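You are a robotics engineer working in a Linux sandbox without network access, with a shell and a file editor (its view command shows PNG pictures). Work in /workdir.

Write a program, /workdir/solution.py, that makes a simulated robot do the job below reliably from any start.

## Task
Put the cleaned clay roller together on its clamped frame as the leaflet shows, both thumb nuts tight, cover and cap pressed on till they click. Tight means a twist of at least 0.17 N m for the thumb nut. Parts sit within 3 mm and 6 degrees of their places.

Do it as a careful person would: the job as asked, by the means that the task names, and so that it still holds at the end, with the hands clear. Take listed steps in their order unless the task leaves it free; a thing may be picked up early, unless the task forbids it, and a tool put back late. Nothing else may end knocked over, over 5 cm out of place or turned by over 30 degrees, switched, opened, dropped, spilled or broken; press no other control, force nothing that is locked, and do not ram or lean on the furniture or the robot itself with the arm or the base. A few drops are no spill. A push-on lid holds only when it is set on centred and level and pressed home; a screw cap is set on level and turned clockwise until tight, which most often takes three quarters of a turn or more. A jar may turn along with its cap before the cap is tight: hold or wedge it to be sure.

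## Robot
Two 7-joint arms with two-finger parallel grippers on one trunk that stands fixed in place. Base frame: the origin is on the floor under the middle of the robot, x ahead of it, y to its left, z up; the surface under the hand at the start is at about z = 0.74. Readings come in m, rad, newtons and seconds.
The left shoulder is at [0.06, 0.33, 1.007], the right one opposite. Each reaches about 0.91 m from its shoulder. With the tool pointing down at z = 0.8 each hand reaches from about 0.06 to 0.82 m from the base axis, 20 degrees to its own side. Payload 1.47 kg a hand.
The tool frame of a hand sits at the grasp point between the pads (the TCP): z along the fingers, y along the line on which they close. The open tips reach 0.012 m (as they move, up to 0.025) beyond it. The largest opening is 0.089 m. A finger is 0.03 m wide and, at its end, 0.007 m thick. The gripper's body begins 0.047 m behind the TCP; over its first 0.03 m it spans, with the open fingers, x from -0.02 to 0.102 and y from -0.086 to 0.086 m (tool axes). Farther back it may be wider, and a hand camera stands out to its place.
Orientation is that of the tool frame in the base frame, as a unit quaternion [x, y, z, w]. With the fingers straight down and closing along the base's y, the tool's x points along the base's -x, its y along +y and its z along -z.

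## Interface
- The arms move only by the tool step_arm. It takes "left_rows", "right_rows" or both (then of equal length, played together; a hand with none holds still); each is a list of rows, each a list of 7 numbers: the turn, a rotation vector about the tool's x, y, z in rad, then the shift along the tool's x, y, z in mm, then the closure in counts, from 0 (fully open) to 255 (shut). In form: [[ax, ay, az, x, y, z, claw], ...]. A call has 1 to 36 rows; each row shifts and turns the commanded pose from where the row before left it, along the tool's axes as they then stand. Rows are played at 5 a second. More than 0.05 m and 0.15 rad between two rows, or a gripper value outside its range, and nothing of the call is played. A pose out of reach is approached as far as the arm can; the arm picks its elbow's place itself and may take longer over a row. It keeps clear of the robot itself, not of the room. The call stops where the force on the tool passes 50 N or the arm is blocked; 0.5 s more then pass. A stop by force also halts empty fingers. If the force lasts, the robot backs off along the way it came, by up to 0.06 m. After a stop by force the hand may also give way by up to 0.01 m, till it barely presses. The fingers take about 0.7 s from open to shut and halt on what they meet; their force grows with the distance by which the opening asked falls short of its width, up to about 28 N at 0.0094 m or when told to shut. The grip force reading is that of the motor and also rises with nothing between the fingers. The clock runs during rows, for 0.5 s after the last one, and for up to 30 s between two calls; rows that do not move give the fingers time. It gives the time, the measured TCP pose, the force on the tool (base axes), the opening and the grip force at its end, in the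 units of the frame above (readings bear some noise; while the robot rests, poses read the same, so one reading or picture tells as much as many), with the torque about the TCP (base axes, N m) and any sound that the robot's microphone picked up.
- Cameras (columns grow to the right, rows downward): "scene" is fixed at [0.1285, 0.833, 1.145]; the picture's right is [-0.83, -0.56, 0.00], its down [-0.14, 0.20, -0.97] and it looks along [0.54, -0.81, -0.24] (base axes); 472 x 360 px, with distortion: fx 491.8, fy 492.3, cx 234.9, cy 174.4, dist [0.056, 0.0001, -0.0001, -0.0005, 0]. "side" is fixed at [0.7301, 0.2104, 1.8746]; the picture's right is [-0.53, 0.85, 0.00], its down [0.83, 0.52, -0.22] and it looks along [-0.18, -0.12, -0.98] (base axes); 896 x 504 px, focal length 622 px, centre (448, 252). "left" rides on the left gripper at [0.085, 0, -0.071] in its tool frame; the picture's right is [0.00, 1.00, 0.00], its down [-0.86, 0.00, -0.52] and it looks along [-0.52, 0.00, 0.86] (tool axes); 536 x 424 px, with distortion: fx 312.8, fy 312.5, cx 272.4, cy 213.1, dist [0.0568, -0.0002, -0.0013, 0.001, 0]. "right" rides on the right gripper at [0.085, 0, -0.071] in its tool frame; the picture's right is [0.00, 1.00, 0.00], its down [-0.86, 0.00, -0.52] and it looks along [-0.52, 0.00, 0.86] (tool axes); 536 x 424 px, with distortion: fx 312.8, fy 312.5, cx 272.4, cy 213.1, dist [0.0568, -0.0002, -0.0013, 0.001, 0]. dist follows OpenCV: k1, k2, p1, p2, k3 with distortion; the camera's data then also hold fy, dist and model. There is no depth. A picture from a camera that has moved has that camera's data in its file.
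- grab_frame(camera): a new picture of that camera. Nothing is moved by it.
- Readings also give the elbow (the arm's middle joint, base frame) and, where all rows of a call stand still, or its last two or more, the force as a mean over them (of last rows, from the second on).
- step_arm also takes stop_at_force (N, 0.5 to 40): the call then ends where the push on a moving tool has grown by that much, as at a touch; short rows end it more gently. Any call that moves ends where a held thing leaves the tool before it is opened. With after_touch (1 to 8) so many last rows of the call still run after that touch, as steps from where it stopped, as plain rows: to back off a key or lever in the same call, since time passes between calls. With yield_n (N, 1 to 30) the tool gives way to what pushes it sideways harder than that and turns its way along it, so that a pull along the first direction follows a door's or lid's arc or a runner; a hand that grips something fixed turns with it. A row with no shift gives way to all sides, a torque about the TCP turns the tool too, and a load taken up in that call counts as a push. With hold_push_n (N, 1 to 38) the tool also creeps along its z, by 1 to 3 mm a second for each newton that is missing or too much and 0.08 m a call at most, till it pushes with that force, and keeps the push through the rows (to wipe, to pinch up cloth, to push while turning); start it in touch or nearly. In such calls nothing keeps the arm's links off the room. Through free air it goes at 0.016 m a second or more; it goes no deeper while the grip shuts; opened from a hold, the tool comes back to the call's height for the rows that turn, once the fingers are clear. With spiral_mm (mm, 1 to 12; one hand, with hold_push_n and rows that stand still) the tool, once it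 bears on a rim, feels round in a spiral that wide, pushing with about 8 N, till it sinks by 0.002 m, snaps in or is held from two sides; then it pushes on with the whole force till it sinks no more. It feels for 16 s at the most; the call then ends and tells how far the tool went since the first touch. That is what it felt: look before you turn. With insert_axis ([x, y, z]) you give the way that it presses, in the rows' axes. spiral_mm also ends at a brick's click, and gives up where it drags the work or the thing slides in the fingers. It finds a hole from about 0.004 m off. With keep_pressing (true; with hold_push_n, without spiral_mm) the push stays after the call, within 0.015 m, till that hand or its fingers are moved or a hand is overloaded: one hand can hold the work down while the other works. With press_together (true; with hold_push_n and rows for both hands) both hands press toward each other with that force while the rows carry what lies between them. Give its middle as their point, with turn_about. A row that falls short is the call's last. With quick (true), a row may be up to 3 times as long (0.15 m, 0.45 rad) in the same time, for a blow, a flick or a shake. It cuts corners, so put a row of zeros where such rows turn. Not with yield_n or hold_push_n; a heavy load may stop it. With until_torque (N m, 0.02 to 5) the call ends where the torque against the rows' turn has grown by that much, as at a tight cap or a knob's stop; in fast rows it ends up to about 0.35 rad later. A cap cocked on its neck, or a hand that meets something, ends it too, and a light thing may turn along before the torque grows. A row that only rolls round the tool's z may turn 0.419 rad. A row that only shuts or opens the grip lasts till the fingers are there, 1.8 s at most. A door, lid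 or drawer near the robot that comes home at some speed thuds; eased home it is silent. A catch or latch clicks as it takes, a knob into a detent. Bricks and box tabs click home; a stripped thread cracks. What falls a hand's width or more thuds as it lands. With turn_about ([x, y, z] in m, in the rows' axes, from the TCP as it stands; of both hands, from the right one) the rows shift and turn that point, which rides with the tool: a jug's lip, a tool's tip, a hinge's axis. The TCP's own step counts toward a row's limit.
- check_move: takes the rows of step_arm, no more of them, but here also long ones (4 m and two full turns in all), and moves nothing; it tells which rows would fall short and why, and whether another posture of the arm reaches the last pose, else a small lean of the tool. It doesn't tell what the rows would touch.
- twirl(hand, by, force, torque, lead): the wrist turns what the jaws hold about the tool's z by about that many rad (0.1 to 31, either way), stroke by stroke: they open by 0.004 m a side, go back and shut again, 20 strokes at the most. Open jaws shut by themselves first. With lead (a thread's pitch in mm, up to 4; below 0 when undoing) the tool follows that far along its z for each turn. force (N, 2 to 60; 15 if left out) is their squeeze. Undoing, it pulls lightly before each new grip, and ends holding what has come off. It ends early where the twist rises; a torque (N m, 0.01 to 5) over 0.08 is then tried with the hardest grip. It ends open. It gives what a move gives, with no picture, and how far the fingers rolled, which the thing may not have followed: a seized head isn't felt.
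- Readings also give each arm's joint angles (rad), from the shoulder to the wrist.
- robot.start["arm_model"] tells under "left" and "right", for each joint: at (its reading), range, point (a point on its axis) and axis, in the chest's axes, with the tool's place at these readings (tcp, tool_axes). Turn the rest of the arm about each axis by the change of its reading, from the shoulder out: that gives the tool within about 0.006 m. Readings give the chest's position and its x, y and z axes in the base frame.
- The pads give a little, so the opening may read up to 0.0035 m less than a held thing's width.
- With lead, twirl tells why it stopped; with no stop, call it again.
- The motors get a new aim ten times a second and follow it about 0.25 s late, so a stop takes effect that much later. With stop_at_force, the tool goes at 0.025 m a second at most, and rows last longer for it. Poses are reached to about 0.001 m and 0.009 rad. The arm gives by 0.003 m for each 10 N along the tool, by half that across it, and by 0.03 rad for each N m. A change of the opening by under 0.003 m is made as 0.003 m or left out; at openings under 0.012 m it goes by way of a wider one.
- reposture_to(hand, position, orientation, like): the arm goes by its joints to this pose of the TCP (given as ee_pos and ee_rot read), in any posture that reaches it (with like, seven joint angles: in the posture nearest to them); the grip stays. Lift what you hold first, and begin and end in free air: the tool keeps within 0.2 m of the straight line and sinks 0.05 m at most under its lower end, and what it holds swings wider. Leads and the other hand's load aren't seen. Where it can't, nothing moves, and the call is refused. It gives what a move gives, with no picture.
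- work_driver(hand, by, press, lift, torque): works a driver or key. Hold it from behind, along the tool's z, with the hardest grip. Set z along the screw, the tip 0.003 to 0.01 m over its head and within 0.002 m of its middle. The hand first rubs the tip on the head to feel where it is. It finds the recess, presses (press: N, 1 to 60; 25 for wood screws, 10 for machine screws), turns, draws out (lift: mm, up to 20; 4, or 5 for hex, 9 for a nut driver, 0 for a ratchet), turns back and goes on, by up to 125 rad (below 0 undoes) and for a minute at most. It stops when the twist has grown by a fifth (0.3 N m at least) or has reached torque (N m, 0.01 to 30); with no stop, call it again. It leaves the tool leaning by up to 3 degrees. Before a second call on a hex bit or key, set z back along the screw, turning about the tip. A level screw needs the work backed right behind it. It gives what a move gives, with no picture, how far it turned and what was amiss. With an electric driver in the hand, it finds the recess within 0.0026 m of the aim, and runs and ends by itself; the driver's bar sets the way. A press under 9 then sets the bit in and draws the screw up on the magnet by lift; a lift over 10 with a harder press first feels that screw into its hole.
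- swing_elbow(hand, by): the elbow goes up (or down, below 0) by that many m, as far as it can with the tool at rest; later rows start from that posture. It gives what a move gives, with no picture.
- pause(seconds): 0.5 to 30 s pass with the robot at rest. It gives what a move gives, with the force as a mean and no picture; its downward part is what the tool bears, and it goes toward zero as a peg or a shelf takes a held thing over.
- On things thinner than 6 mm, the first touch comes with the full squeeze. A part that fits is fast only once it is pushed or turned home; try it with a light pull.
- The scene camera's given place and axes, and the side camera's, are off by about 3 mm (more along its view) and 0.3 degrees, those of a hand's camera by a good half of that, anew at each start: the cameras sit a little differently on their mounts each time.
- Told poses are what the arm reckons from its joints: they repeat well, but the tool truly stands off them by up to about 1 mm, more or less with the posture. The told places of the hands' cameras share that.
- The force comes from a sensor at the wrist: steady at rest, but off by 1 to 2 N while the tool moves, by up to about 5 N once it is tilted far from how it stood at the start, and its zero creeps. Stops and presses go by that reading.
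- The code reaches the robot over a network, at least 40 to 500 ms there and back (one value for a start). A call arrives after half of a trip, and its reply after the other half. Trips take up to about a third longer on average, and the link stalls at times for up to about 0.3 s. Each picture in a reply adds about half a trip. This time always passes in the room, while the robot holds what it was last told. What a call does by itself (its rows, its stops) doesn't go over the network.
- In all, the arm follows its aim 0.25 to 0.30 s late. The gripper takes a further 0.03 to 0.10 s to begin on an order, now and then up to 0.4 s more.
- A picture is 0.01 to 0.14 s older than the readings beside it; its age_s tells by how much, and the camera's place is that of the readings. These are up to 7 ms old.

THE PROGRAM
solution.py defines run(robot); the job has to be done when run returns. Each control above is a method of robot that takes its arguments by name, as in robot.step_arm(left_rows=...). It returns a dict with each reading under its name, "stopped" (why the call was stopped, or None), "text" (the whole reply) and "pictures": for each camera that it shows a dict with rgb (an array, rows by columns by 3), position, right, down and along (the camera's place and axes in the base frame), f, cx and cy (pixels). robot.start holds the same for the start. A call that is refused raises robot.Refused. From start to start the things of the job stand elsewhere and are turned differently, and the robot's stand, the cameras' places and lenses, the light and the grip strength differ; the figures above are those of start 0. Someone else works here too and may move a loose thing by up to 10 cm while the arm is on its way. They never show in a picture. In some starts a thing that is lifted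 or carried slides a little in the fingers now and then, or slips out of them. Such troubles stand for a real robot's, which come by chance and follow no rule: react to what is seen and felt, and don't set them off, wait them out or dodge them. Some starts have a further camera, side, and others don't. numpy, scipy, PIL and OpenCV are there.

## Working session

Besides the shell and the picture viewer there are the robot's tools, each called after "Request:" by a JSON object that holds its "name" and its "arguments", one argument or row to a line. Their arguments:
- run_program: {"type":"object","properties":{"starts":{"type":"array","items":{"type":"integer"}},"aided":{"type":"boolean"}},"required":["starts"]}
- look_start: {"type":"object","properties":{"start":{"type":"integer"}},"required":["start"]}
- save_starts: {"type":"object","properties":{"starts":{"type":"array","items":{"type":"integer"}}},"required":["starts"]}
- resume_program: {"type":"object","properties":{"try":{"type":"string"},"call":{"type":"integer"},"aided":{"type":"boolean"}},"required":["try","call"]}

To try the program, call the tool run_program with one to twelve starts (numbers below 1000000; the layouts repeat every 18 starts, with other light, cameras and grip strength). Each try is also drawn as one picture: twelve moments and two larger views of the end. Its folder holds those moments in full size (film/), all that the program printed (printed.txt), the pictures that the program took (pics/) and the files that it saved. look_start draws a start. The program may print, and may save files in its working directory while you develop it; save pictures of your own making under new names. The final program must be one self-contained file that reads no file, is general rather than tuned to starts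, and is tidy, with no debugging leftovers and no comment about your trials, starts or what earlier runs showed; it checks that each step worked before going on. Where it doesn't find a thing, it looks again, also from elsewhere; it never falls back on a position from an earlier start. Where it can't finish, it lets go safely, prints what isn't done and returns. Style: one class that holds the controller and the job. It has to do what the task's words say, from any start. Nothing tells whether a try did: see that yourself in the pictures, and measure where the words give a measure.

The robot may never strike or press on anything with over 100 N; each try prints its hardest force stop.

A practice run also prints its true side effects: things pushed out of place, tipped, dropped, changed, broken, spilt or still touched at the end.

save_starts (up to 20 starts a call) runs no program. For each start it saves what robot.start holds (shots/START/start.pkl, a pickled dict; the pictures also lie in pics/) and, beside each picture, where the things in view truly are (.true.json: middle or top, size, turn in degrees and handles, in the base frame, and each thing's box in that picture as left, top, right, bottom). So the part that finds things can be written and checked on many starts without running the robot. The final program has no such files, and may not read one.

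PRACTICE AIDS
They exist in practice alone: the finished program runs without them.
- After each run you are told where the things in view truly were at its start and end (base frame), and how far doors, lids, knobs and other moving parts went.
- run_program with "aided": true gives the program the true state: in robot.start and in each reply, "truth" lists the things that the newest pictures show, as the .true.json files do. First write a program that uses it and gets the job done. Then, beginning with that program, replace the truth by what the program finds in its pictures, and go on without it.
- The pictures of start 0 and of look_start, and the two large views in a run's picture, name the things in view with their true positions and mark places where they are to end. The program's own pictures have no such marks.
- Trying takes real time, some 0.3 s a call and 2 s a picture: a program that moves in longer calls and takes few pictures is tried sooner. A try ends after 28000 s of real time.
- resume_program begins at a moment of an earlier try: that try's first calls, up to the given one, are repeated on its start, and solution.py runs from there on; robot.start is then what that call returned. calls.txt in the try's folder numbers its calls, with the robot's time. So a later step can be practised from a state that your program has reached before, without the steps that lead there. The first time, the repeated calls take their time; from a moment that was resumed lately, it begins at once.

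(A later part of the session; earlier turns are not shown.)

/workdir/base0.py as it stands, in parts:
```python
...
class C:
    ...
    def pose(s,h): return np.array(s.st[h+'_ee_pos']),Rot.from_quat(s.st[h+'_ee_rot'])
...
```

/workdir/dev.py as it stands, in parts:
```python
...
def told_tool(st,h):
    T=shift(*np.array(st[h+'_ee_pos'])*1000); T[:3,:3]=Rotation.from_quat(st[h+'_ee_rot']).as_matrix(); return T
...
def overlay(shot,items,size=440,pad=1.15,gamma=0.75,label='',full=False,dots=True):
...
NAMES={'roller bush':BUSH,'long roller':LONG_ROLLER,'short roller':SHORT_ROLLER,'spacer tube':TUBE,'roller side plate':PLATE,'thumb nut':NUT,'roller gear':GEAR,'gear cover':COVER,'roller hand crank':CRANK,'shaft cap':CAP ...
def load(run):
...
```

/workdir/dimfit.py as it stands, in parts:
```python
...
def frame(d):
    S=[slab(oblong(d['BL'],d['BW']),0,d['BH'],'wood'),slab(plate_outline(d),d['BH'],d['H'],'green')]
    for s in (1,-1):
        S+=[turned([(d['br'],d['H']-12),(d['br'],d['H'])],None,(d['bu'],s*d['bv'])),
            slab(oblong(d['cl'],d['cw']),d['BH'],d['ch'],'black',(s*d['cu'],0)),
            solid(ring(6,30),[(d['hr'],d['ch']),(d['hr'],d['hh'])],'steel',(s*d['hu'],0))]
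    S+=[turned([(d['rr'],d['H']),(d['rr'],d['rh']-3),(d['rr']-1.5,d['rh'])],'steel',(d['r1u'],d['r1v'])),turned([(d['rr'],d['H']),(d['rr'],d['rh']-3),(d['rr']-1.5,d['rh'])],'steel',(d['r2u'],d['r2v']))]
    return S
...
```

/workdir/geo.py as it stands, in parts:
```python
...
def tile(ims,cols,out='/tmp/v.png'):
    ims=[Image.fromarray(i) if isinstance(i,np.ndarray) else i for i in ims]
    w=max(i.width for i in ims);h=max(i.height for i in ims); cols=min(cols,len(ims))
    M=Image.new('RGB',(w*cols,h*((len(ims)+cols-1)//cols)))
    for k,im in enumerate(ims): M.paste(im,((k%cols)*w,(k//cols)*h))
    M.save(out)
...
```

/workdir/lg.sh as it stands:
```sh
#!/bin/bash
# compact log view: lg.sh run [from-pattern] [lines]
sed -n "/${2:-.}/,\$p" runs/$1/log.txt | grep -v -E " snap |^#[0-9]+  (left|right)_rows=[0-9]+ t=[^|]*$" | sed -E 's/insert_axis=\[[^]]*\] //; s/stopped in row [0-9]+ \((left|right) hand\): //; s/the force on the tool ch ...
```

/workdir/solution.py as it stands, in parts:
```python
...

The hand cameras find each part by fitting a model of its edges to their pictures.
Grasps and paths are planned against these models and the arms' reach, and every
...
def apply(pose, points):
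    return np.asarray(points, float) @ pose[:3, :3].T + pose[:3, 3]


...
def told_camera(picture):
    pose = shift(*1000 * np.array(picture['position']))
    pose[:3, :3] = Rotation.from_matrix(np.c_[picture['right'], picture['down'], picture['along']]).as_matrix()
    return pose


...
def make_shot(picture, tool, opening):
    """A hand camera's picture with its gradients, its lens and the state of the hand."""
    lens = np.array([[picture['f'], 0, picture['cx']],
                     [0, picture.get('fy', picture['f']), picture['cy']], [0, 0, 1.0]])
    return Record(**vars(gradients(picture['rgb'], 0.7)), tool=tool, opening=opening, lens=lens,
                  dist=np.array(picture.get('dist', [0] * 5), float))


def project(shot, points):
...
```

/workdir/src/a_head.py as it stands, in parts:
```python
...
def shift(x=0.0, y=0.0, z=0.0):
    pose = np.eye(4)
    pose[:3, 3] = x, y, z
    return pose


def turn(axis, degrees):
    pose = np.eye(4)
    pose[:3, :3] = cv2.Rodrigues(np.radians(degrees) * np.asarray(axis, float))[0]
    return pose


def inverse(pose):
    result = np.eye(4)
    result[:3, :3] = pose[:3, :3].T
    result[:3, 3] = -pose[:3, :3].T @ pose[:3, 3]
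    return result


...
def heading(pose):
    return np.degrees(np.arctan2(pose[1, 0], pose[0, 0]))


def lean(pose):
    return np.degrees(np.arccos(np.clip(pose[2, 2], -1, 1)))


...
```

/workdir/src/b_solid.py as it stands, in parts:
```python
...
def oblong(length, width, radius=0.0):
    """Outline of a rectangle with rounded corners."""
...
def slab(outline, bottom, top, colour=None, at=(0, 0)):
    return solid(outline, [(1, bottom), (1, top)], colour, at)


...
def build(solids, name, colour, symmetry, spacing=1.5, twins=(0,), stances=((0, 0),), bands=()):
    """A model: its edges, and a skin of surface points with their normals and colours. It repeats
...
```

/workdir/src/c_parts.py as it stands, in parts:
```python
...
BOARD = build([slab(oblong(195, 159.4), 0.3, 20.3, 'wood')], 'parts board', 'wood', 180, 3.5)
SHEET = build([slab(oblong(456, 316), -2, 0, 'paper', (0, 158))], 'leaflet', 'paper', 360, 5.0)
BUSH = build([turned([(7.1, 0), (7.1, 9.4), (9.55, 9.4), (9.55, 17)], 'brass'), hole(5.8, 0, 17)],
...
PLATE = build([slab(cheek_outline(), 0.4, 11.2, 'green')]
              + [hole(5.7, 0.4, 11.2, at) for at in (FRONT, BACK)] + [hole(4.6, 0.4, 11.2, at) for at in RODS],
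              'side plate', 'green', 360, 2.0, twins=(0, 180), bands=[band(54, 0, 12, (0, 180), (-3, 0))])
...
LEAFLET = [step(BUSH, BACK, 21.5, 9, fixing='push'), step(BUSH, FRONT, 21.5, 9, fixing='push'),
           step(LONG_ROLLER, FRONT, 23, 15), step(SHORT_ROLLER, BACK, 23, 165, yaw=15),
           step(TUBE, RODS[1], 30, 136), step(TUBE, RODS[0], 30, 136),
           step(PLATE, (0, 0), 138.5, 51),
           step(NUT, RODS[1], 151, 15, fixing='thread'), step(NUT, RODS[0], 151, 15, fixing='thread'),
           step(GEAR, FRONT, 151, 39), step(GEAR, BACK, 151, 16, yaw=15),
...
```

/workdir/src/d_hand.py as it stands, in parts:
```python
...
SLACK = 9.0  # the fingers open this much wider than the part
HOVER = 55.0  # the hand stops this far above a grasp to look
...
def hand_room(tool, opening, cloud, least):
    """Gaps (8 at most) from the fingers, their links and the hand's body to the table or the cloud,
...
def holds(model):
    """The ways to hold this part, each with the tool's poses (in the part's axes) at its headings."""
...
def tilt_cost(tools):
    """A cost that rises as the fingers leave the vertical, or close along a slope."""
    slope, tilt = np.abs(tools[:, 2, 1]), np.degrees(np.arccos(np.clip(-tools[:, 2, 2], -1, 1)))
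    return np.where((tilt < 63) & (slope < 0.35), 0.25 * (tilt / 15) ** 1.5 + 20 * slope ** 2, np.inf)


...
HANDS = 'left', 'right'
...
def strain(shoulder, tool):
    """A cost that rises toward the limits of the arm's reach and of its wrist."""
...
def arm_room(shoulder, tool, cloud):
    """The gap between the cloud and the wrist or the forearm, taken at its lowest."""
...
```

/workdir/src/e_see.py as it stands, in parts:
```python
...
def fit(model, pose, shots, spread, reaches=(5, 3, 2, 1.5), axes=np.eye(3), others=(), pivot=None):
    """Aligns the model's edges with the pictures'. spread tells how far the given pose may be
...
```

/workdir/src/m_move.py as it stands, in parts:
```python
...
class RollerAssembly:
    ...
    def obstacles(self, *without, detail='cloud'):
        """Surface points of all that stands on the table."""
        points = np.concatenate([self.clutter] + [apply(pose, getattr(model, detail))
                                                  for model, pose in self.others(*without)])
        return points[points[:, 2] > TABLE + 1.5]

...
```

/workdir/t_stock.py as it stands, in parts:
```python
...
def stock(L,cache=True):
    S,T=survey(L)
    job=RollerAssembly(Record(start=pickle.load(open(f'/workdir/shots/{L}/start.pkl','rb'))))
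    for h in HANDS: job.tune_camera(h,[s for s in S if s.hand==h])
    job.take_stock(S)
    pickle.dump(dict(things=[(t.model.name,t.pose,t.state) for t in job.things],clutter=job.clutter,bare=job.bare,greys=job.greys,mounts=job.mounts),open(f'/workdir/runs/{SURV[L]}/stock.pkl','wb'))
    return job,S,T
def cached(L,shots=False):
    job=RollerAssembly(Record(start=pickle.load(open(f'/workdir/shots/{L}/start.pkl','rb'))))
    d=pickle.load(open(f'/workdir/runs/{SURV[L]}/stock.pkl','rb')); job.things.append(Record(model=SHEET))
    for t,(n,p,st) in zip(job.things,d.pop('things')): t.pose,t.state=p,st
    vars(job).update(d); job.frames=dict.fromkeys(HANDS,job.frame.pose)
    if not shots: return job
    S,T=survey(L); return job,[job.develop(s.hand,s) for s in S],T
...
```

View /workdir/runs/015_start7/film.png

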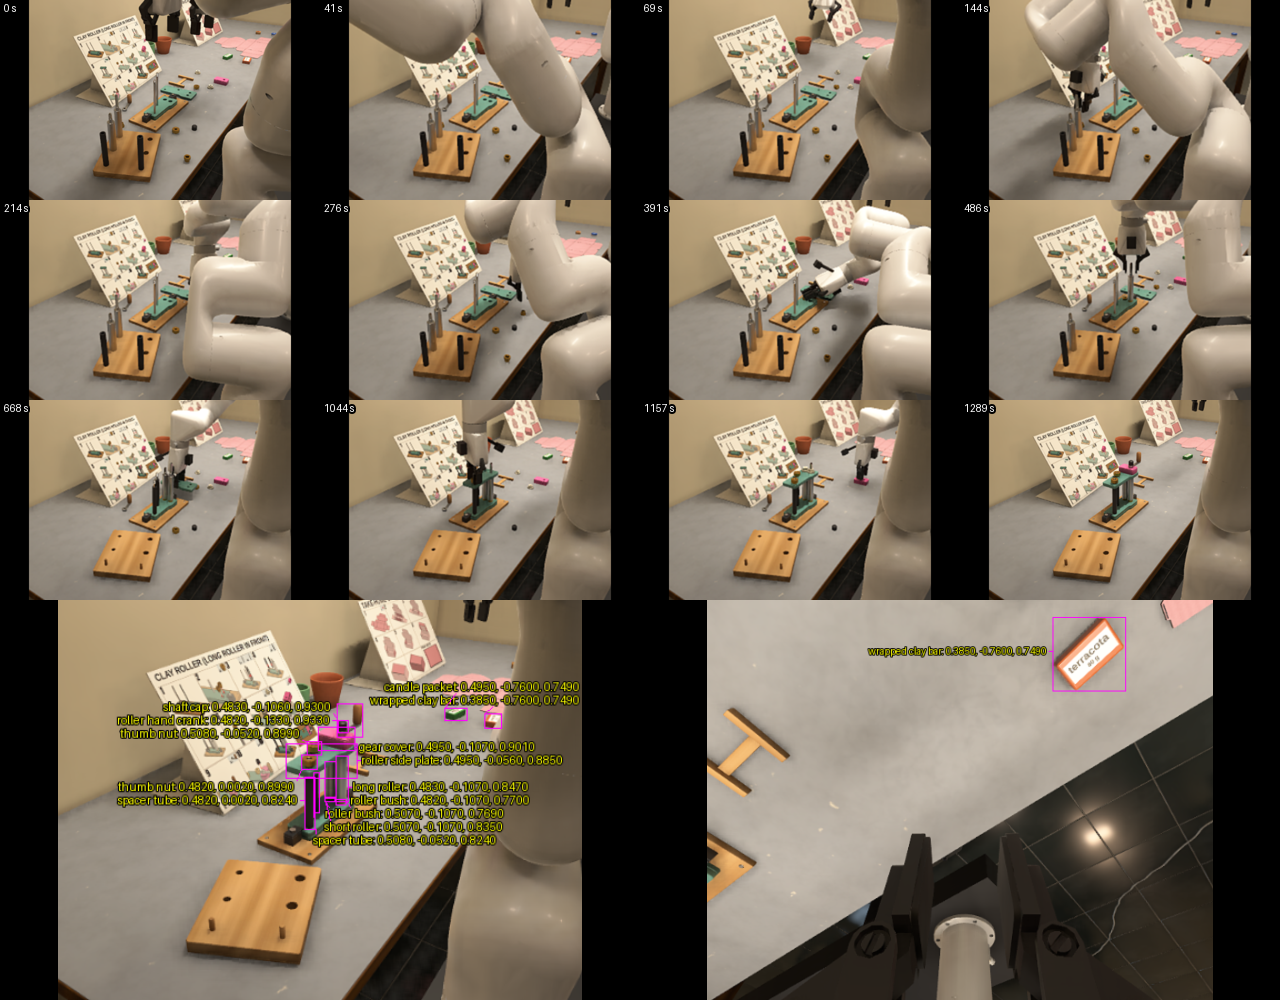

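```bash
cd /workdir && ./lg.sh 015_start7 "===== 9 " 400 | grep -v -E "examine|  *fit |recheck" | cut -c1-200 | head -90; grep -E "=====|!!|plan|seated" runs/015_start7/log.txt | head -24 | cut -c1-150
```

```text
===== 9 gear loose t 1072.6
 plan right 0.6 final w 18 tilt [0, 0] yaw [49, 0] 0s
#373 r8 saf=7 t=1083.4 [ 419.1 -353.5 798.4] F [-0.3, -0.1, 0.4] w 27.8
#377 r10 saf=7.0 t=1089.4 [ 419.1 -352.8 773.7] F [0.1, -0.4, 0.4] w 27.8
 lower left 0.2
 inhand ERR [-0.89 -1.21 -0.93] yaw -0.1 lean 0.4 true tilt 0 foot 40
 inhand ERR [-1.38 -0.02 -0.77] yaw 1.3 lean 0.7 true tilt 1 foot 214
#388 r18 saf=7.0 t=1108.1 [ 483.6 -107.1 923.8] F [-2.5, -1.5, 5.7] w 17.0
 lower left 2.8
 seated True [-0.24 -0.87 0.17] [ 51.3 -11.83 151.39] yaw 179.4 lean 0.8 ERR [-0.16 -0.28 0.22] yaw 0.6 lean 0.8 true tilt 0 foot 151
===== 10 gear loose t 1112.1
 plan right 0.9 final w 18 tilt [0, 0] yaw [-41, 0] 0s
#396 r8 saf=7 t=1120.7 [ 545.4 -471.7 799.4] F [-0.1, -0.3, 0.7] w 27.8
#400 r10 saf=7.0 t=1128.0 [ 544.8 -472.7 773.6] F [0.1, -0.2, 0.1] w 27.8
 lower left 0.1
 inhand ERR [-0.01 0.37 0.12] yaw 0.9 lean 0.7 true tilt 1 foot 40
 inhand ERR [-0.27 0.21 0.43] yaw 1.7 lean 0.3 true tilt 1 foot 189
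#409 r11 saf=7.0 t=1143.2 [ 512.5 -106.3 924.6] F [-0.8, -0.2, 6.8] w 18.1
 lower left 3.9
 seated True [ 0.07 -0.4 0.34] [ 50.98 12.81 151.5 ] yaw -165.6 lean 0.2 ERR [0.44 0.02 0.3 ] yaw 0.6 lean 0.3 true tilt 0 foot 151
===== 11 cover loose t 1147.2
 plan right 0.3 final w 37 tilt [0, 0] yaw [2, 0] 0s
#417 r8 saf=7 t=1155.6 [ 400.1 -432.5 797.1] F [-0.6, 0.0, 0.3] w 45.9
#423 r10 saf=7.0 t=1164.4 [ 400.6 -432. 771.7] F [-0.1, -0.3, 0.0] w 45.9
 lower left 0.0
 inhand ERR [-0.85 0.33 0.2 ] yaw 0.1 lean 1.3 true tilt 0 foot 40
 inhand ERR [-0.2 -0.07 0.2 ] yaw 0.1 lean 0.5 true tilt 2 foot 211
#431 r17 saf=7.0 t=1178.6 [ 495.8 -106.7 924. ] F [-0.9, -0.4, 1.9] w 36.6 | TOUCH
 lower left 4.9
#432 r10 hold_push_n=16 t=1181.3 [ 496.3 -106.3 923.5] F [-7.1, -3.6, 15.9] w 36.6
#433 r10 hold_push_n=24 t=1183.9 [ 495.6 -106.7 922.5] F [-12.6, -6.9, 24.0] w 36.6 | heard: snap
 seated True [-0.13 0.61 -0.18] [ 50.96 0.79 150.97] yaw -0.2 lean 1.6 ERR [0.1 0.01 0.17] yaw 0.0 lean 1.6 true tilt 0 foot 151
===== 12 crank loose t 1189.7
 plan right 1.1 final w 17.8 tilt [0, 0] yaw [137, 120] 0s
#443 r8 saf=7 t=1204.2 [635.2 -42.6 810.5] F [-0.5, -0.3, 0.6] w 27.4
#447 r10 saf=7.0 t=1210.1 [635.3 -42.5 785.7] F [0.5, -0.2, 0.7] w 27.4
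 lower left 0.2
 inhand ERR [0.45 0.25 0.88] yaw 0.1 lean 0.4 true tilt 0 foot 39
 inhand ERR [ 0.07 -0.29 1.04] yaw -0.0 lean 0.3 true tilt 1 foot 211
#458 r11 saf=7.0 t=1227.2 [ 483. -162.3 956. ] F [-0.7, -0.7, 4.1] w 17.8
 lower left 2.4
 seated True [0.6 0.7 0.4] [ 51.38 -11.57 172.43] yaw -0.4 lean 1.4 ERR [-0.46 0.53 0.4 ] yaw -0.2 lean 1.4 true tilt 4 foot 169
===== 13 cap loose t 1231.1
 plan right 1.2 final w 18 tilt [0, 0] yaw [-30, 135] 2s
#467 r8 saf=7 t=1246.5 [334.5 -27. 793.8] F [-0.4, -0.8, 0.6] w 28.9
#471 r10 saf=7.0 t=1252.3 [334.2 -26.8 770.1] F [-0.3, -0.2, 0.7] w 28.9
 lower left 0.2
 inhand ERR [-1.42 0.96 -0.15] yaw 0.0 lean 0.5 true tilt 0 foot 40
 inhand ERR [ 0.36 -1.02 -0.66] yaw 0.0 lean 0.4 true tilt 1 foot 213
#480 r9 saf=7.0 t=1270.5 [ 483.2 -106.3 952.3] F [0.1, -0.6, 7.0] w 17.8
 lower left 4.2
#481 r10 hold_push_n=16 t=1273.1 [ 483.8 -106.4 950.9] F [-3.9, -4.4, 17.5] w 18.1 | heard: snap
 seated True [ 0.35 -1.02 0.65] [ 50.1 -12.15 181.94] yaw -105.2 lean 0.6 ERR [-0.44 -0.24 0.26] yaw 0.0 lean 0.6 true tilt 0 foot 181
===== 0 bush loose t 74.8
  plan left 2.1 final w 19 tilt [0, 0] yaw [90, 60] 3s
  !! recheck the bush lies otherwise than planned
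===== 0 bush loose t 119.6
  plan left 5.3 stop [ 335.89 -118.89  754.95] lean 111 w 14.2 tilt [15, 54] yaw [-90, -45] 14s
===== 0 bush loose t 186.0
  plan left 3.5 stop [ 341.5  -121.45  742.53] lean 21 w 19 tilt [15, 54] yaw [-45, -90] 3s
  !! recheck the bush lies otherwise than planned
===== 0 bush loose t 196.1
  plan left 5.3 stop [ 335.89 -118.89  754.95] lean 111 w 14.2 tilt [15, 54] yaw [15, -45] 14s
===== 0 bush loose t 253.0
  plan left 3.5 stop [ 341.5  -121.45  742.53] lean 21 w 19 tilt [15, 54] yaw [-45, -90] 3s
  !! recheck the bush lies otherwise than planned
===== 0 bush loose t 275.9
  plan left 5.3 stop [ 335.89 -118.89  754.95] lean 111 w 14.2 tilt [15, 54] yaw [-15, -45] 14s
===== 0 bush loose t 336.6
  plan left 3.5 stop [ 341.5  -121.45  742.53] lean 21 w 19 tilt [15, 54] yaw [-45, -90] 3s
  !! recheck the bush lies otherwise than planned
===== 0 bush loose t 345.1
  plan left 6.8 final w 19 tilt [10, 60] yaw [-46, 45] 4s
  seated True [-0.65  0.68  0.35] [51.74 13.14 20.9 ] yaw -135.3 lean 1.1 ERR [-0.25 -0.53 -0.71] yaw 0.0 lean 1.1 true tilt 0 foot 21
===== 1 bush loose t 398.7
  plan left 4.3 final w 19 tilt [15, 15] yaw [30, -180] 6s
  seated True [0.39 0.42 0.82] [ 51.11 -12.97  21.29] yaw -120.4 lean 0.4 ERR [-1.55 -0.12 -0.28] yaw 0.0 lean 0.4 true tilt 0 foot 21
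```

```bash
cd /workdir && ls -l --time-style=full-iso runs/015_start7/{solution.py,log.txt,film.png} runs/015_start0/{solution.py,log.txt,film.png} runs/014_*/film.png | awk '{print $7,$9}'; ./lg.sh 015_start7 "t 119.6" 200 | grep -v -E "  *fit " | awk '/examine/{c++; if(c>2) next} !/examine/{c=0} {print}' | cut -c1-150 | head -34
cat > /tmp/v.py <<'E'
import sys; sys.path.insert(0,'/workdir')
from t_stock import *
ims=[]
for L in range(18):
    job,S,T=cached(L,True); P=job.things[-1].pose
    st=pickle.load(open(f'/workdir/shots/{L}/start.pkl','rb')); p=st['pictures']['scene']
    s=make_shot(p,np.eye(4),88); s.pose=told_camera(p)
    u,v=np.meshgrid(np.linspace(-240,240,420),np.linspace(335,255,70)); pts=apply(P,np.dstack([u,v,0*u]).reshape(-1,3))
    px=project(s,pts).reshape(70,420,2).astype(np.float32)
    im=cv2.remap(p['rgb'],px,None,cv2.INTER_CUBIC); cv2.putText(im,str(L),(2,66),0,.45,(255,0,0),1); ims.append(im)
tile(ims,3)
E
python3 /tmp/v.py
```

```text
00:00:00.000000000 runs/014_start0/film.png
00:00:00.000000000 runs/014_start17/film.png
00:00:00.000000000 runs/014_start7/film.png
00:00:00.000000000 runs/015_start0/film.png
22:06:42.127202277 runs/015_start0/log.txt
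21:58:59.439838471 runs/015_start0/solution.py
00:00:00.000000000 runs/015_start7/film.png
22:20:03.219232036 runs/015_start7/log.txt
21:58:59.683902704 runs/015_start7/solution.py
===== 0 bush loose t 119.6
 plan left 5.3 stop [ 335.89 -118.89 754.95] lean 111 w 14.2 tilt [15, 54] yaw [-90, -45] 14s
 examine 0.42 [557.16 100.35 748.47] yaw 0 lean 180
 examine 0.31 [557.12 97.96 748.45] yaw 0 lean 0
 recheck ERR [-0.13 -0.02 0.53] yaw 0.0 lean 179.8 true tilt 180 foot 0
#54 r8 saf=7 t=151.5 [556.9 90.4 798.4] F [0.0, -0.1, 0.5] w 23.7
 examine 0.35 [556.86 100.75 748.59] yaw -0 lean 180
 examine 0.18 [555.22 97.82 748.54] yaw 0 lean 0
 recheck ERR [-0.13 -0.28 0.55] yaw 0.0 lean 179.8 true tilt 180 foot 0
#60 r10 saf=7.0 t=162.8 [556.9 90.2 774.1] F [0.1, 0.0, 0.5] w 23.7
 lower left 0.3
 inhand ERR [ 0.01 4.97 -4.23] yaw 0.0 lean 176.2 true tilt 179 foot 39
 inhand ERR [-0.12 -0.76 -5.92] yaw 0.0 lean 111.6 true tilt 115 foot 48
#71 r11 saf=5 t=182.5 [ 327.3 -110.1 777.5] F [-0.4, 0.0, 0.0] w 14.8
 lower left -0.4
===== 0 bush loose t 186.0
 plan left 3.5 stop [ 341.5 -121.45 742.53] lean 21 w 19 tilt [15, 54] yaw [-45, -90] 3s
#75 check left hand would fall short: row 14, 15, 16, 17, 18 (row 14: joint 6, 7 at its end (1 is at the shoulder); short by 0.004 m and 0.07 rad; ano
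#76 check left hand would fall short: row 14, 15, 16, 17, 18, 19, 20 (row 14: joint 6, 7 at its end (1 is at the shoulder); short by 0.005 m and 0.07 
 examine 0.12 [ 341.49 -126.34 749.49] yaw 53 lean 90
 examine 0.13 [ 345.08 -125.59 751.11] yaw -138 lean 102
 !! recheck the bush lies otherwise than planned
===== 0 bush loose t 196.1
 plan left 5.3 stop [ 335.89 -118.89 754.95] lean 111 w 14.2 tilt [15, 54] yaw [15, -45] 14s
 examine 0.37 [ 351.64 -133.45 748.55] yaw 0 lean 180
 examine 0.20 [ 350.65 -133.04 748.53] yaw 0 lean 0
 recheck ERR [-0.41 0.57 0.52] yaw 0.0 lean 179.7 true tilt 180 foot 0
#84 r8 saf=7 t=222.5 [ 362.7 -130.6 798.8] F [-0.1, 0.1, 0.4] w 23.7
 examine 0.39 [ 351.62 -133.17 748.57] yaw 0 lean 180
 examine 0.15 [ 352.51 -132.48 748.52] yaw 0 lean 0
 recheck ERR [-0.38 0.83 0.57] yaw 0.0 lean 179.5 true tilt 180 foot 0
#87 r10 saf=7.0 t=228.8 [ 361.9 -130. 774. ] F [0.1, 0.0, 0.6] w 23.7
 lower left 0.2
 inhand ERR [-0.62 0.61 -0.27] yaw 0.0 lean 179.5 true tilt 180 foot 40
```

View /tmp/v.png

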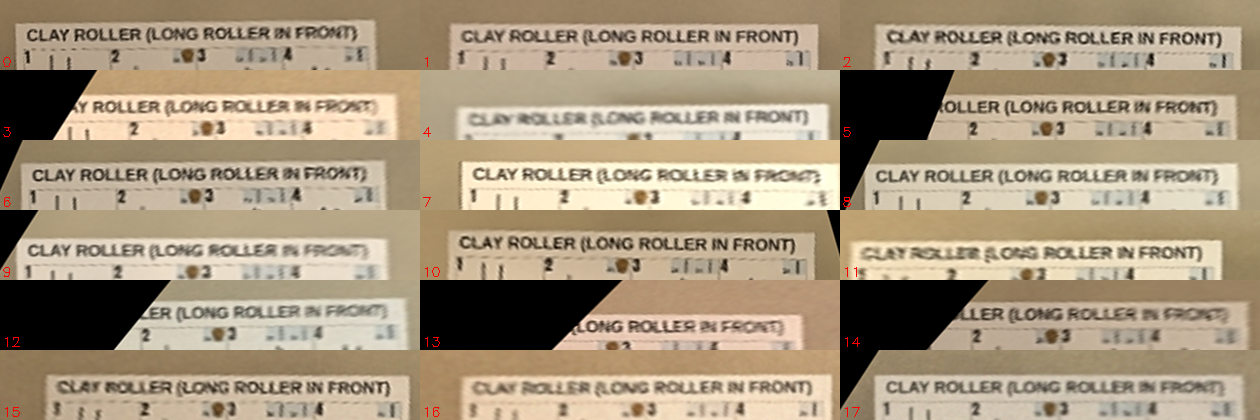

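```bash
cd /workdir && cat > t_slide.py <<'E'
from dev import *
import sys
for run in sys.argv[1:]:
    P=pickle.load(open(f'runs/{run}/shots.pkl','rb')); prev=None; out=[]; n=0
    for k,p in enumerate(P):
        h=p['hand']; T=told_tool(p['st'],h); model=[st.model for st in LEAFLET if st.model.name==p['tag']]
        if not model or p['st'][h+'_finger_force']<8: prev=None; continue
        c=[t for t in p['truth'] or [] if NAMES.get(t['name']) is model[0]]
        if not c: continue
        q=min((apply(inverse(T),np.array(t['centre'])*1000) for t in c),key=np.linalg.norm)
        if prev is not None:
            n+=1
            if np.linalg.norm(q-prev)>2.2: out.append(f"{k}:{p['tag']} {(q-prev).round(1)} g{(-T[2,:3]).round(1)}")
        prev=q
    print(run,n,*out)
E
export OMP_NUM_THREADS=1; python3 t_slide.py 012_start7 013_start{4,7,10,17} 015_start{0,7}; (python3 plantest.py 0 1 2 3 4 5 6 7 8 > /tmp/a.txt 2>&1 &) ; timeout 500 python3 plantest.py 9 10 11 12 13 14 15 16 17 > /tmp/b.txt 2>&1; sleep 20; cat /tmp/a.txt /tmp/b.txt; grep survey runs/015_start0/log.txt
```

```text
012_start7 7
013_start4 14 52:short roller [-0.8  0.3  3. ] g[0. 0. 1.]
013_start7 17
013_start10 13 50:short roller [0.4 0.8 3.8] g[-0. -0.  1.]
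013_start17 10
015_start0 6
015_start7 17
0 [23s] bush:l5.8t30/30 bush:l4.9t15/15 roll:l0.3 roll:l4.7t15/15[5s] tube:l0.4 tube:l0.3 plat:NONE nut:l0.6 nut:l0.5 gear:l0.6 gear:r0.9 cove:r0.3 cran:r1.1 cap:r1.2 37
1 [8s] bush:l4.0 bush:l4.8t15/15[5s] roll:l0.3 roll:l3.5 tube:l0.3 tube:l0.3 plat:l3.1t14/0 nut:l0.5 nut:r0.6>(410,-2)l0.5 gear:l0.6 gear:r1.5 cove:l1.5 cran:l1.1 cap:l1.2 20
2 [7s] bush:l2.9 bush:r4.8t30/30[4s] roll:l0.7t15/15 roll:l4.7t15/15 tube:l0.8t15/15 tube:l0.8t15/15 plat:r5.4t30/30 nut:l0.5 nut:l0.5 gear:r1.9t15/15 gear:r2.1t15/15 cove:l0.6 cran:r1.8 cap:r2.8t15/15 23
3 [9s] bush:r4.0t15/15 bush:l4.5t15/15[4s] roll:l0.7t15/15 roll:l5.2t45/45 tube:l0.9t15/15 tube:l0.8t15/15 plat:r2.5 nut:l4.7t30/30>(458,16)r2.4 nut:l1.7 gear:r0.6 gear:r1.3 cove:r0.5 cran:r1.1 cap:r1.2 26
4 [8s] bush:l2.1 bush:l4.6t15/15[5s] roll:l0.3 roll:l4.7t15/15 tube:l0.4 tube:l0.3 plat:r1.4 nut:l0.5 nut:l0.5 gear:r0.6 gear:r0.9 cove:l0.3 cran:r1.1 cap:l1.1 21
5 [7s] bush:l2.1 bush:l4.3t15/15[6s] roll:l0.3 roll:r3.2t15/15 tube:l0.3 tube:l0.3 plat:r0.6t8/0 nut:l0.5 nut:l0.5 gear:l0.6 gear:r0.9 cove:r3.8 cran:r1.1 cap:r1.2 19
6 [7s] bush:l3.0 bush:l4.3t15/15[4s] roll:l0.3 roll:r3.5t15/15 tube:l0.3 tube:l0.3 plat:r1.1 nut:r0.5 nut:r0.5 gear:l0.6 gear:l0.9 cove:r0.3 cran:r1.1 cap:l1.2 17
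7 [8s] bush:r2.1 bush:l5.3t15/54[12s]>(336,-119)l3.5t15/54[5s]>(342,-121)l4.3t15/15[4s] roll:l0.3 roll:r1.6t15/15 tube:l0.3 tube:l0.3 plat:r1.2 nut:r0.5 nut:r0.5 gear:r0.6 gear:r0.9 cove:r0.3 cran:r1.1 cap:r1.2 36
8 [13s] bush:r2.4 bush:l4.8t15/15[7s] roll:l0.3 roll:l3.5 tube:l0.3 tube:l0.3 plat:r1.0t11/15 nut:l3.8>(420,-10)l0.5 nut:l2.8 gear:l0.6 gear:l0.9 cove:l0.3 cran:r1.1 cap:l1.8 30
9 [24s] bush:l4.9t15/15 bush:l4.4t15/15[6s] roll:l0.3 roll:l2.8 tube:l0.3 tube:l0.3 plat:r1.6 nut:r1.3 nut:l0.6 gear:l0.6 gear:l0.9 cove:l0.6 cran:r1.1 cap:l1.2 37
10 EARLY cap 7.0 [14s] bush:r2.1 bush:l4.7t15/15 roll:l0.4 roll:l5.2t45/45[4s] tube:l0.8t15/15 tube:l0.4 plat:r2.3t22/15 nut:l1.9t15/15>(452,14)l0.8 nut:l0.5 gear:r1.2 gear:l2.1t15/15 cove:r1.3t15/15 cran:r1.1 cap:r1.7 33
11 [16s] bush:l3.4t15/15 bush:l8.6[6s] roll:l0.3 roll:l4.7t15/15 tube:l0.6 tube:l0.3 plat:l4.4t30/30 nut:l0.5 nut:l0.5 gear:r1.9t15/15 gear:l0.9 cove:l0.5 cran:l2.5 cap:l1.6 33
12 [8s] bush:r2.1 bush:l4.3t15/15[4s] roll:l0.3 roll:r1.9t15/15 tube:l0.3 tube:l0.3 plat:r1.7 nut:r0.7 nut:r0.7 gear:r1.1 gear:l0.9 cove:l0.4 cran:r1.2 cap:l1.2 18
13 [10s] bush:l2.1 bush:r4.8t30/30 roll:l0.3 roll:l2.5 tube:l0.3 tube:l0.3 plat:r2.1t15/15 nut:l2.1t15/15>(444,-128)l0.5 nut:l0.6 gear:l0.6 gear:l0.9 cove:l0.8 cran:r1.2 cap:l1.2 23
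14 [11s] bush:l3.0t15/15 bush:r4.9t30/30[4s] roll:l0.7t15/15 roll:l4.7t15/15[4s] tube:l0.8t15/15 tube:l0.8t15/15 plat:r5.3t30/30 nut:l1.2 nut:l0.5 gear:l0.6 gear:l1.6 cove:r1.2t15/15 cran:r1.8 cap:l1.2 27
15 [16s] bush:l6.5[5s] bush:l4.3t15/15[5s] roll:l0.7t15/15 roll:l5.1t45/45[5s] tube:l0.8t15/15 tube:l0.4 plat:r2.7 nut:r2.0t15/15>(428,76)r0.5 nut:r0.5 gear:r0.6 gear:r0.9 cove:r0.3 cran:r1.1 cap:r1.2 36
16 [9s] bush:r2.1 bush:l5.0t30/30[4s] roll:r0.7t15/15 roll:r4.5t15/15 tube:r2.7t15/15 tube:l0.8t15/15 plat:r2.3 nut:r1.9t15/15>(432,-34)r0.5 nut:r0.5 gear:r0.6 gear:r0.9 cove:r0.5 cran:r1.1 cap:r1.2 23
17 EARLY cover 4.6 [15s] bush:l3.3t15/15 bush:r4.9t30/30[5s] roll:l0.3 roll:l4.7t15/15[5s] tube:l0.8t15/15 tube:l0.3 plat:r5.4t30/30 nut:l2.9 nut:l0.5 gear:r1.9t15/15 gear:r2.1t15/15 cove:l0.6 cran:r1.7 cap:l1.2 34
survey 99s [('frame', [595.0, 43.0, 740.0]), ('parts board', [628.0, 364.0, 740.0]), ('bush', [552.0, 101.0, 751.0]), ('bush', [591.0, 175.0, 740.0]), ('long roller', [682.0, 303.0, 746.0]), ('short roller', [678.0, 370.0, 746.0]), ('spacer tube', [674.0, 437.0, 761.0]), ('spacer tube', [574.0, 431.0, 761.0]), ('side plate', [806.0, -217.0, 742.0]), ('thumb nut', [693.0, 130.0, 740.0]), ('thumb nut', [515.0, -159.0, 740.0]), ('gear', [376.0, 52.0, 740.0]), ('gear', [441.0, -60.0, 740.0]), ('cover', [432.0, -359.0, 740.0]), ('crank', [625.0, -192.0, 740.0]), ('cap', [481.0, -217.0, 740.0]), ('leaflet', [779.0, 73.0, 740.0])] 915
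```

```bash
cd /workdir && cat > /tmp/t.py <<'E'
import sys; sys.path.insert(0,'/workdir')
from t_stock import *
np.set_printoptions(precision=1,suppress=True)
job=cached(0); part=[t for t in job.things if t.model is PLATE][0]
for st in LEAFLET[:6]:
    t=[t for t in job.things if t.model is st.model and t.state=='loose'][0]; t.pose=job.frame.pose@st.seat; t.state='fitted'
print(part.pose[:3,3],heading(part.pose),lean(part.pose),job.things[-1].pose[:3,3])
cloud=job.obstacles(part); n=0
cl=job.clutter; print('clutter near',cl[np.linalg.norm(cl[:,:2]-part.pose[:2,3],axis=1)<90].shape)
for hold in sorted(holds(PLATE),key=lambda h:h.cost):
    for g in hold.grasps:
        tool=part.pose@g
        if tilt_cost(tool[None])[0]<np.inf:
            s=[max(strain(job.shoulders[h],shift(z=z)@tool) for z in (0,HOVER)) for h in HANDS]
            if min(s)<np.inf and n<14:
                n+=1; print(f'{hold.cost:.1f} tilt {180-lean(tool):.0f} hd {heading(tool):.0f}',np.array(s),hand_room(tool,hold.width+SLACK,cloud,-50),hand_room(tool,hold.width+SLACK,cloud[:0],-50),[round(arm_room(job.shoulders[h],tool,cloud)) for h in HANDS])
E
python3 /tmp/t.py
```

```text
[ 805.4 -216.6  741.7] 154.4896907766492 0.21107470674557757 [779.2  73.4 740. ]
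clutter near (0, 3)
0.1 tilt 30 hd 154 [inf 0.1] [-4.1 -3.9 -2.7] [-4.1  8.   8. ] [-1, 71]
0.1 tilt 45 hd 154 [inf  0.] [-6.7 -3.8 -6.2] [-6.7  8.  -6.2] [-8, 80]
0.2 tilt 45 hd 154 [inf  0.] [-5.7 -3.8 -5.8] [-5.7  8.  -5.8] [-8, 79]
0.2 tilt 15 hd -26 [inf 0.9] [-3.5 -1.3 -2.2] [-3.5  8.   8. ] [22, 45]
0.2 tilt 15 hd 154 [inf 1.2] [-3.5 -1.3 -2.7] [-3.5  8.   8. ] [22, 45]
0.2 tilt 30 hd 154 [inf 0.1] [-6.7 -3.9 -3. ] [-6.7  8.   7.2] [-3, 69]
0.2 tilt 45 hd 154 [inf  0.] [-8.9 -3.8 -7. ] [-8.9  8.  -7. ] [-9, 81]
0.2 tilt 15 hd -26 [inf 0.9] [-0.6 -2.5 -2.2] [-0.6  8.   8. ] [24, 46]
0.2 tilt 15 hd 154 [inf 1.1] [-0.6 -2.5 -2.4] [-0.6  8.   8. ] [24, 46]
0.2 tilt 15 hd -26 [inf  1.] [-6.4 -1.1 -2.2] [-6.4  8.   8. ] [20, 43]
0.2 tilt 15 hd 154 [inf 1.2] [-6.4 -1.1 -2.7] [-6.4  8.   8. ] [20, 43]
0.2 tilt 30 hd 154 [inf 0.1] [-9.3 -3.9 -3.4] [-9.3  8.   6.2] [-4, 66]
0.2 tilt 45 hd 154 [inf  0.] [-11.   -3.8  -7.9] [-11.    8.   -7.9] [-9, 82]
0.3 tilt 30 hd 154 [inf 0.1] [-2.8 -3.9 -2.7] [-2.8  8.   8. ] [-1, 72]
```

```bash
cd /workdir && cat > /tmp/v.py <<'E'
import sys; sys.path.insert(0,'/workdir')
from t_stock import *
job,S,T=cached(0,True); P=job.things[-1].pose; part=[t for t in job.things if t.model is PLATE][0]
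ims=[overlay(S[k],[(SHEET,P),(PLATE,part.pose)],520,full=True) for k in (3,6,7)]
st=pickle.load(open('/workdir/shots/0/start.pkl','rb')); p=st['pictures']['side']
s=make_shot(p,shift(z=9999),88); s.pose=told_camera(p); s.raw=p['rgb']
ims.append(overlay(s,[(SHEET,P),(PLATE,part.pose)],520))
tile(ims,2)
E
python3 /tmp/v.py
```

```text
(no output)
```

View /tmp/v.png

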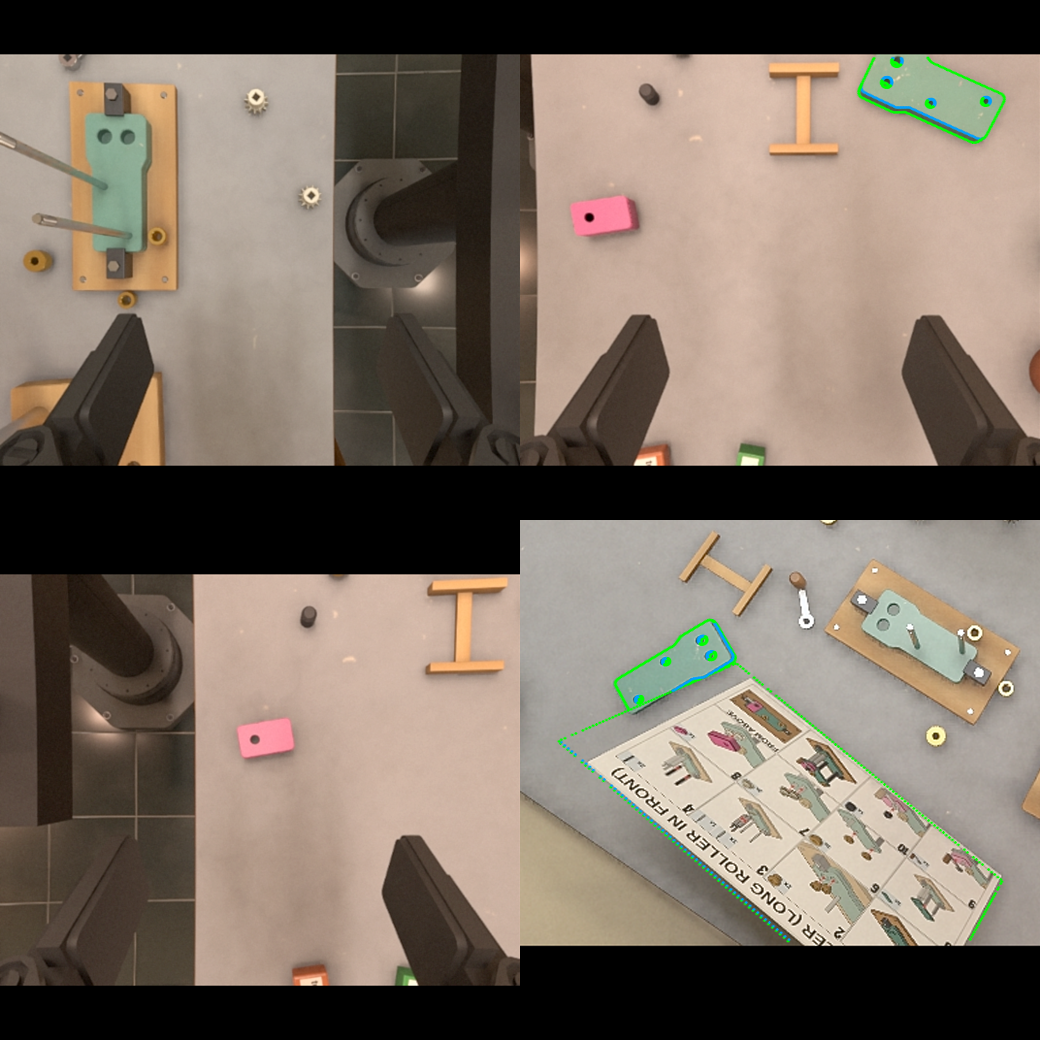

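```bash
cd /workdir && cat > /tmp/v.py <<'E'
import sys; sys.path.insert(0,'/workdir')
from t_stock import *
np.set_printoptions(precision=1,suppress=True)
ims=[]
for L in range(18):
    job,S,T=cached(L,True); P=job.things[-1].pose
    st=pickle.load(open(f'/workdir/shots/{L}/start.pkl','rb')); F=[]
    for c in ('scene','side'):
        if c in st['pictures']:
            p=st['pictures'][c]; s=make_shot(p,shift(z=9999),88); s.pose=told_camera(p); s.raw=p['rgb']; F.append(s)
            s.grey=np.array([0,0,5.])
    if len(F)<2: continue
    best=[]
    for W,H in itertools.product((408,414,420,426),(297,305,312)):
        M=build([slab(oblong(W,H),-1,0,'paper',(0,H/2))],'l','paper',360,8.)
        Q,sup=max([fit(M,P@shift(dx),F,(15,5,5,2,1,2),(9,6,3,2)) for dx in (-15,15)],key=lambda r:r[1])
        best.append((sup,W,H,Q))
    sup,W,H,Q=max(best,key=lambda r:r[0]); print(L,round(sup,2),W,H,(inverse(P)@Q)[:3,3],round(Q[2,3]-740),round(lean(Q),1),round(heading(Q)-heading(P),1),flush=True)
E
timeout 500 python3 /tmp/v.py
```

```text
0 0.77 408 297 [-17.1  11.    7.7] 13 61.0 0.7
1 0.77 420 297 [6.6 6.4 4.5] 8 62.0 -0.4
2 0.77 420 305 [8.4 1.9 2. ] 3 61.4 -0.7
3 0.78 426 305 [20.2  6.7 -4.5] 3 59.6 0.5
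4 0.82 420 305 [ 9.4 -9.2 -1.6] -9 59.8 0.9
5 0.75 414 305 [15.3  3.3  1.4] 4 59.9 0.8
6 0.76 420 305 [-2.9  9.   2.9] 9 60.0 0.5
7 0.79 414 305 [ 8.4  8.9 12. ] 13 60.9 -1.4
8 0.69 420 305 [-0.8  2.7  5.4] 5 60.1 -1.0
9 0.81 420 305 [-7.7 -1.8  2.3] -1 60.2 -0.6
10 0.72 414 297 [ 4.2  8.7 13.4] 14 59.5 0.6
11 0.73 414 297 [-13.    3.1   3. ] 4 61.1 0.6
12 0.76 414 297 [13.3 12.3 13.9] 17 59.7 0.4
13 0.82 426 305 [-7.  -4.4 -2.8] -5 60.1 -0.6
14 0.7 420 297 [3.5 8.8 5.1] 10 61.8 -0.3
15 0.71 414 312 [15.2 -3.4 -0.6] -3 59.6 0.8
16 0.84 426 297 [ 9.8  1.6 -9.1] -3 61.0 0.6
17 0.73 420 305 [10.9  2.6 -0.6] 2 61.1 -0.1
```

```bash
cd /workdir && sed -i "s/oblong(456, 316), -2, 0, 'paper', (0, 158))/oblong(420, 304), -2, 0, 'paper', (0, 152))/" src/c_parts.py && cat > /tmp/v.py <<'E'
import sys; sys.path.insert(0,'/workdir')
from t_stock import *
np.set_printoptions(precision=0,suppress=True)
for L in range(18):
    job,S,T=cached(L,True); P=job.things[-1].pose@turn(X,-1)
    st=pickle.load(open(f'/workdir/shots/{L}/start.pkl','rb')); F=[]
    for c in ('scene','side'):
        if c in st['pictures']:
            p=st['pictures'][c]; s=make_shot(p,shift(z=9999),88); s.pose=told_camera(p); s.raw=p['rgb']; F.append(s)
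    def go(sh): return max([fit(SHEET,P@shift(dx),sh,(8,8,1,0.2,0.2,2),(9,6,3,2),pivot=np.zeros(3)) for dx in (-20,0,20)],key=lambda r:r[1])
    Q=go(F)[0]
    print(L,*[f'{r[1]:.2f} {(r[0]-Q)[:3,3]} {heading(r[0])-heading(Q):.1f} |' for r in (go(S),go(F[:1]),go(S+F[:1]))],flush=True)
E
timeout 500 python3 /tmp/v.py
```

```text
0 0.58 [ 1.  4. -2.] -0.3 | 0.72 [ 23. -22.  -6.] -1.8 | 0.54 [-0.  1.  0.] -0.3 |
1 0.64 [  0. -15.  -1.] 1.2 | 0.93 [ 5.  6. -1.] 2.1 | 0.69 [-2.  2.  1.] 1.2 |
2 0.74 [  6. -10.  -4.] 0.1 | 0.94 [ 7.  7. -2.] 1.2 | 0.75 [ 1.  3. -0.] 0.4 |
3 0.79 [ 1. -6.  2.] 0.1 | 0.88 [12. -4.  4.] -0.1 | 0.71 [0. 3. 1.] 0.2 |
4 0.62 [ 4. 10.  6.] -0.5 | 0.79 [-6. -7.  2.] 0.0 | 0.54 [ 1. -7. 10.] -0.3 |
5 0.62 [-0. -4. -3.] -0.2 | 0.89 [10. -8. -0.] -0.8 | 0.59 [-0. -3. -2.] -0.1 |
6 0.76 [-2.  5. -2.] 0.1 | 0.71 [ 15. -18.  -6.] -1.5 | 0.53 [-2.  0. -3.] -0.2 |
7 0.70 [ 5. -8. -1.] -0.3 | 0.87 [ 11. -15.  -2.] -1.4 | 0.69 [ 4. -8. -1.] -0.4 |
8 0.66 [-1. 14. -3.] -2.3 | 0.79 [  5. -11.  -1.] -3.3 | 0.62 [-4. -2.  1.] -2.4 |
9 0.71 [ 1. -7.  3.] 0.2 | 0.92 [ 6. -8. -1.] -0.3 | 0.59 [ 2. -6.  2.] 0.3 |
10 0.87 [ 4. -0.  1.] -0.1 | 0.84 [15.  2.  4.] 0.3 | 0.67 [ 5. -3. -0.] 0.0 |
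11 0.62 [ 5. 12.  4.] 0.6 | 0.93 [ 1.  5. -0.] 1.4 | 0.52 [ 8.  9. -1.] 0.7 |
12 0.57 [ 3. -7.  2.] -0.1 | 0.71 [ 19. -36.  -2.] -1.0 | 0.51 [ 3. -7.  3.] 0.1 |
13 0.68 [ 2. 13.  3.] -0.4 | 0.76 [  1. -10.  -4.] 0.3 | 0.57 [  5. -16.  -5.] -0.0 |
14 0.75 [-2. 16. -6.] 0.2 | 0.69 [ 11. -16.  -6.] -1.2 | 0.66 [-2. -3. -4.] -0.1 |
15 0.69 [ 7. -1. -1.] 0.6 | 0.93 [16.  9. -1.] 1.0 | 0.70 [7. 3. 1.] 0.4 |
16 0.69 [ 2. -1.  2.] -0.4 | 0.93 [6. 2. 4.] 0.5 | 0.60 [1. 0. 4.] -0.1 |
17 0.64 [-2. -8. -1.] -0.7 | 0.91 [  7. -10.  -2.] -1.1 | 0.69 [-2. -0.  1.] -0.6 |
```

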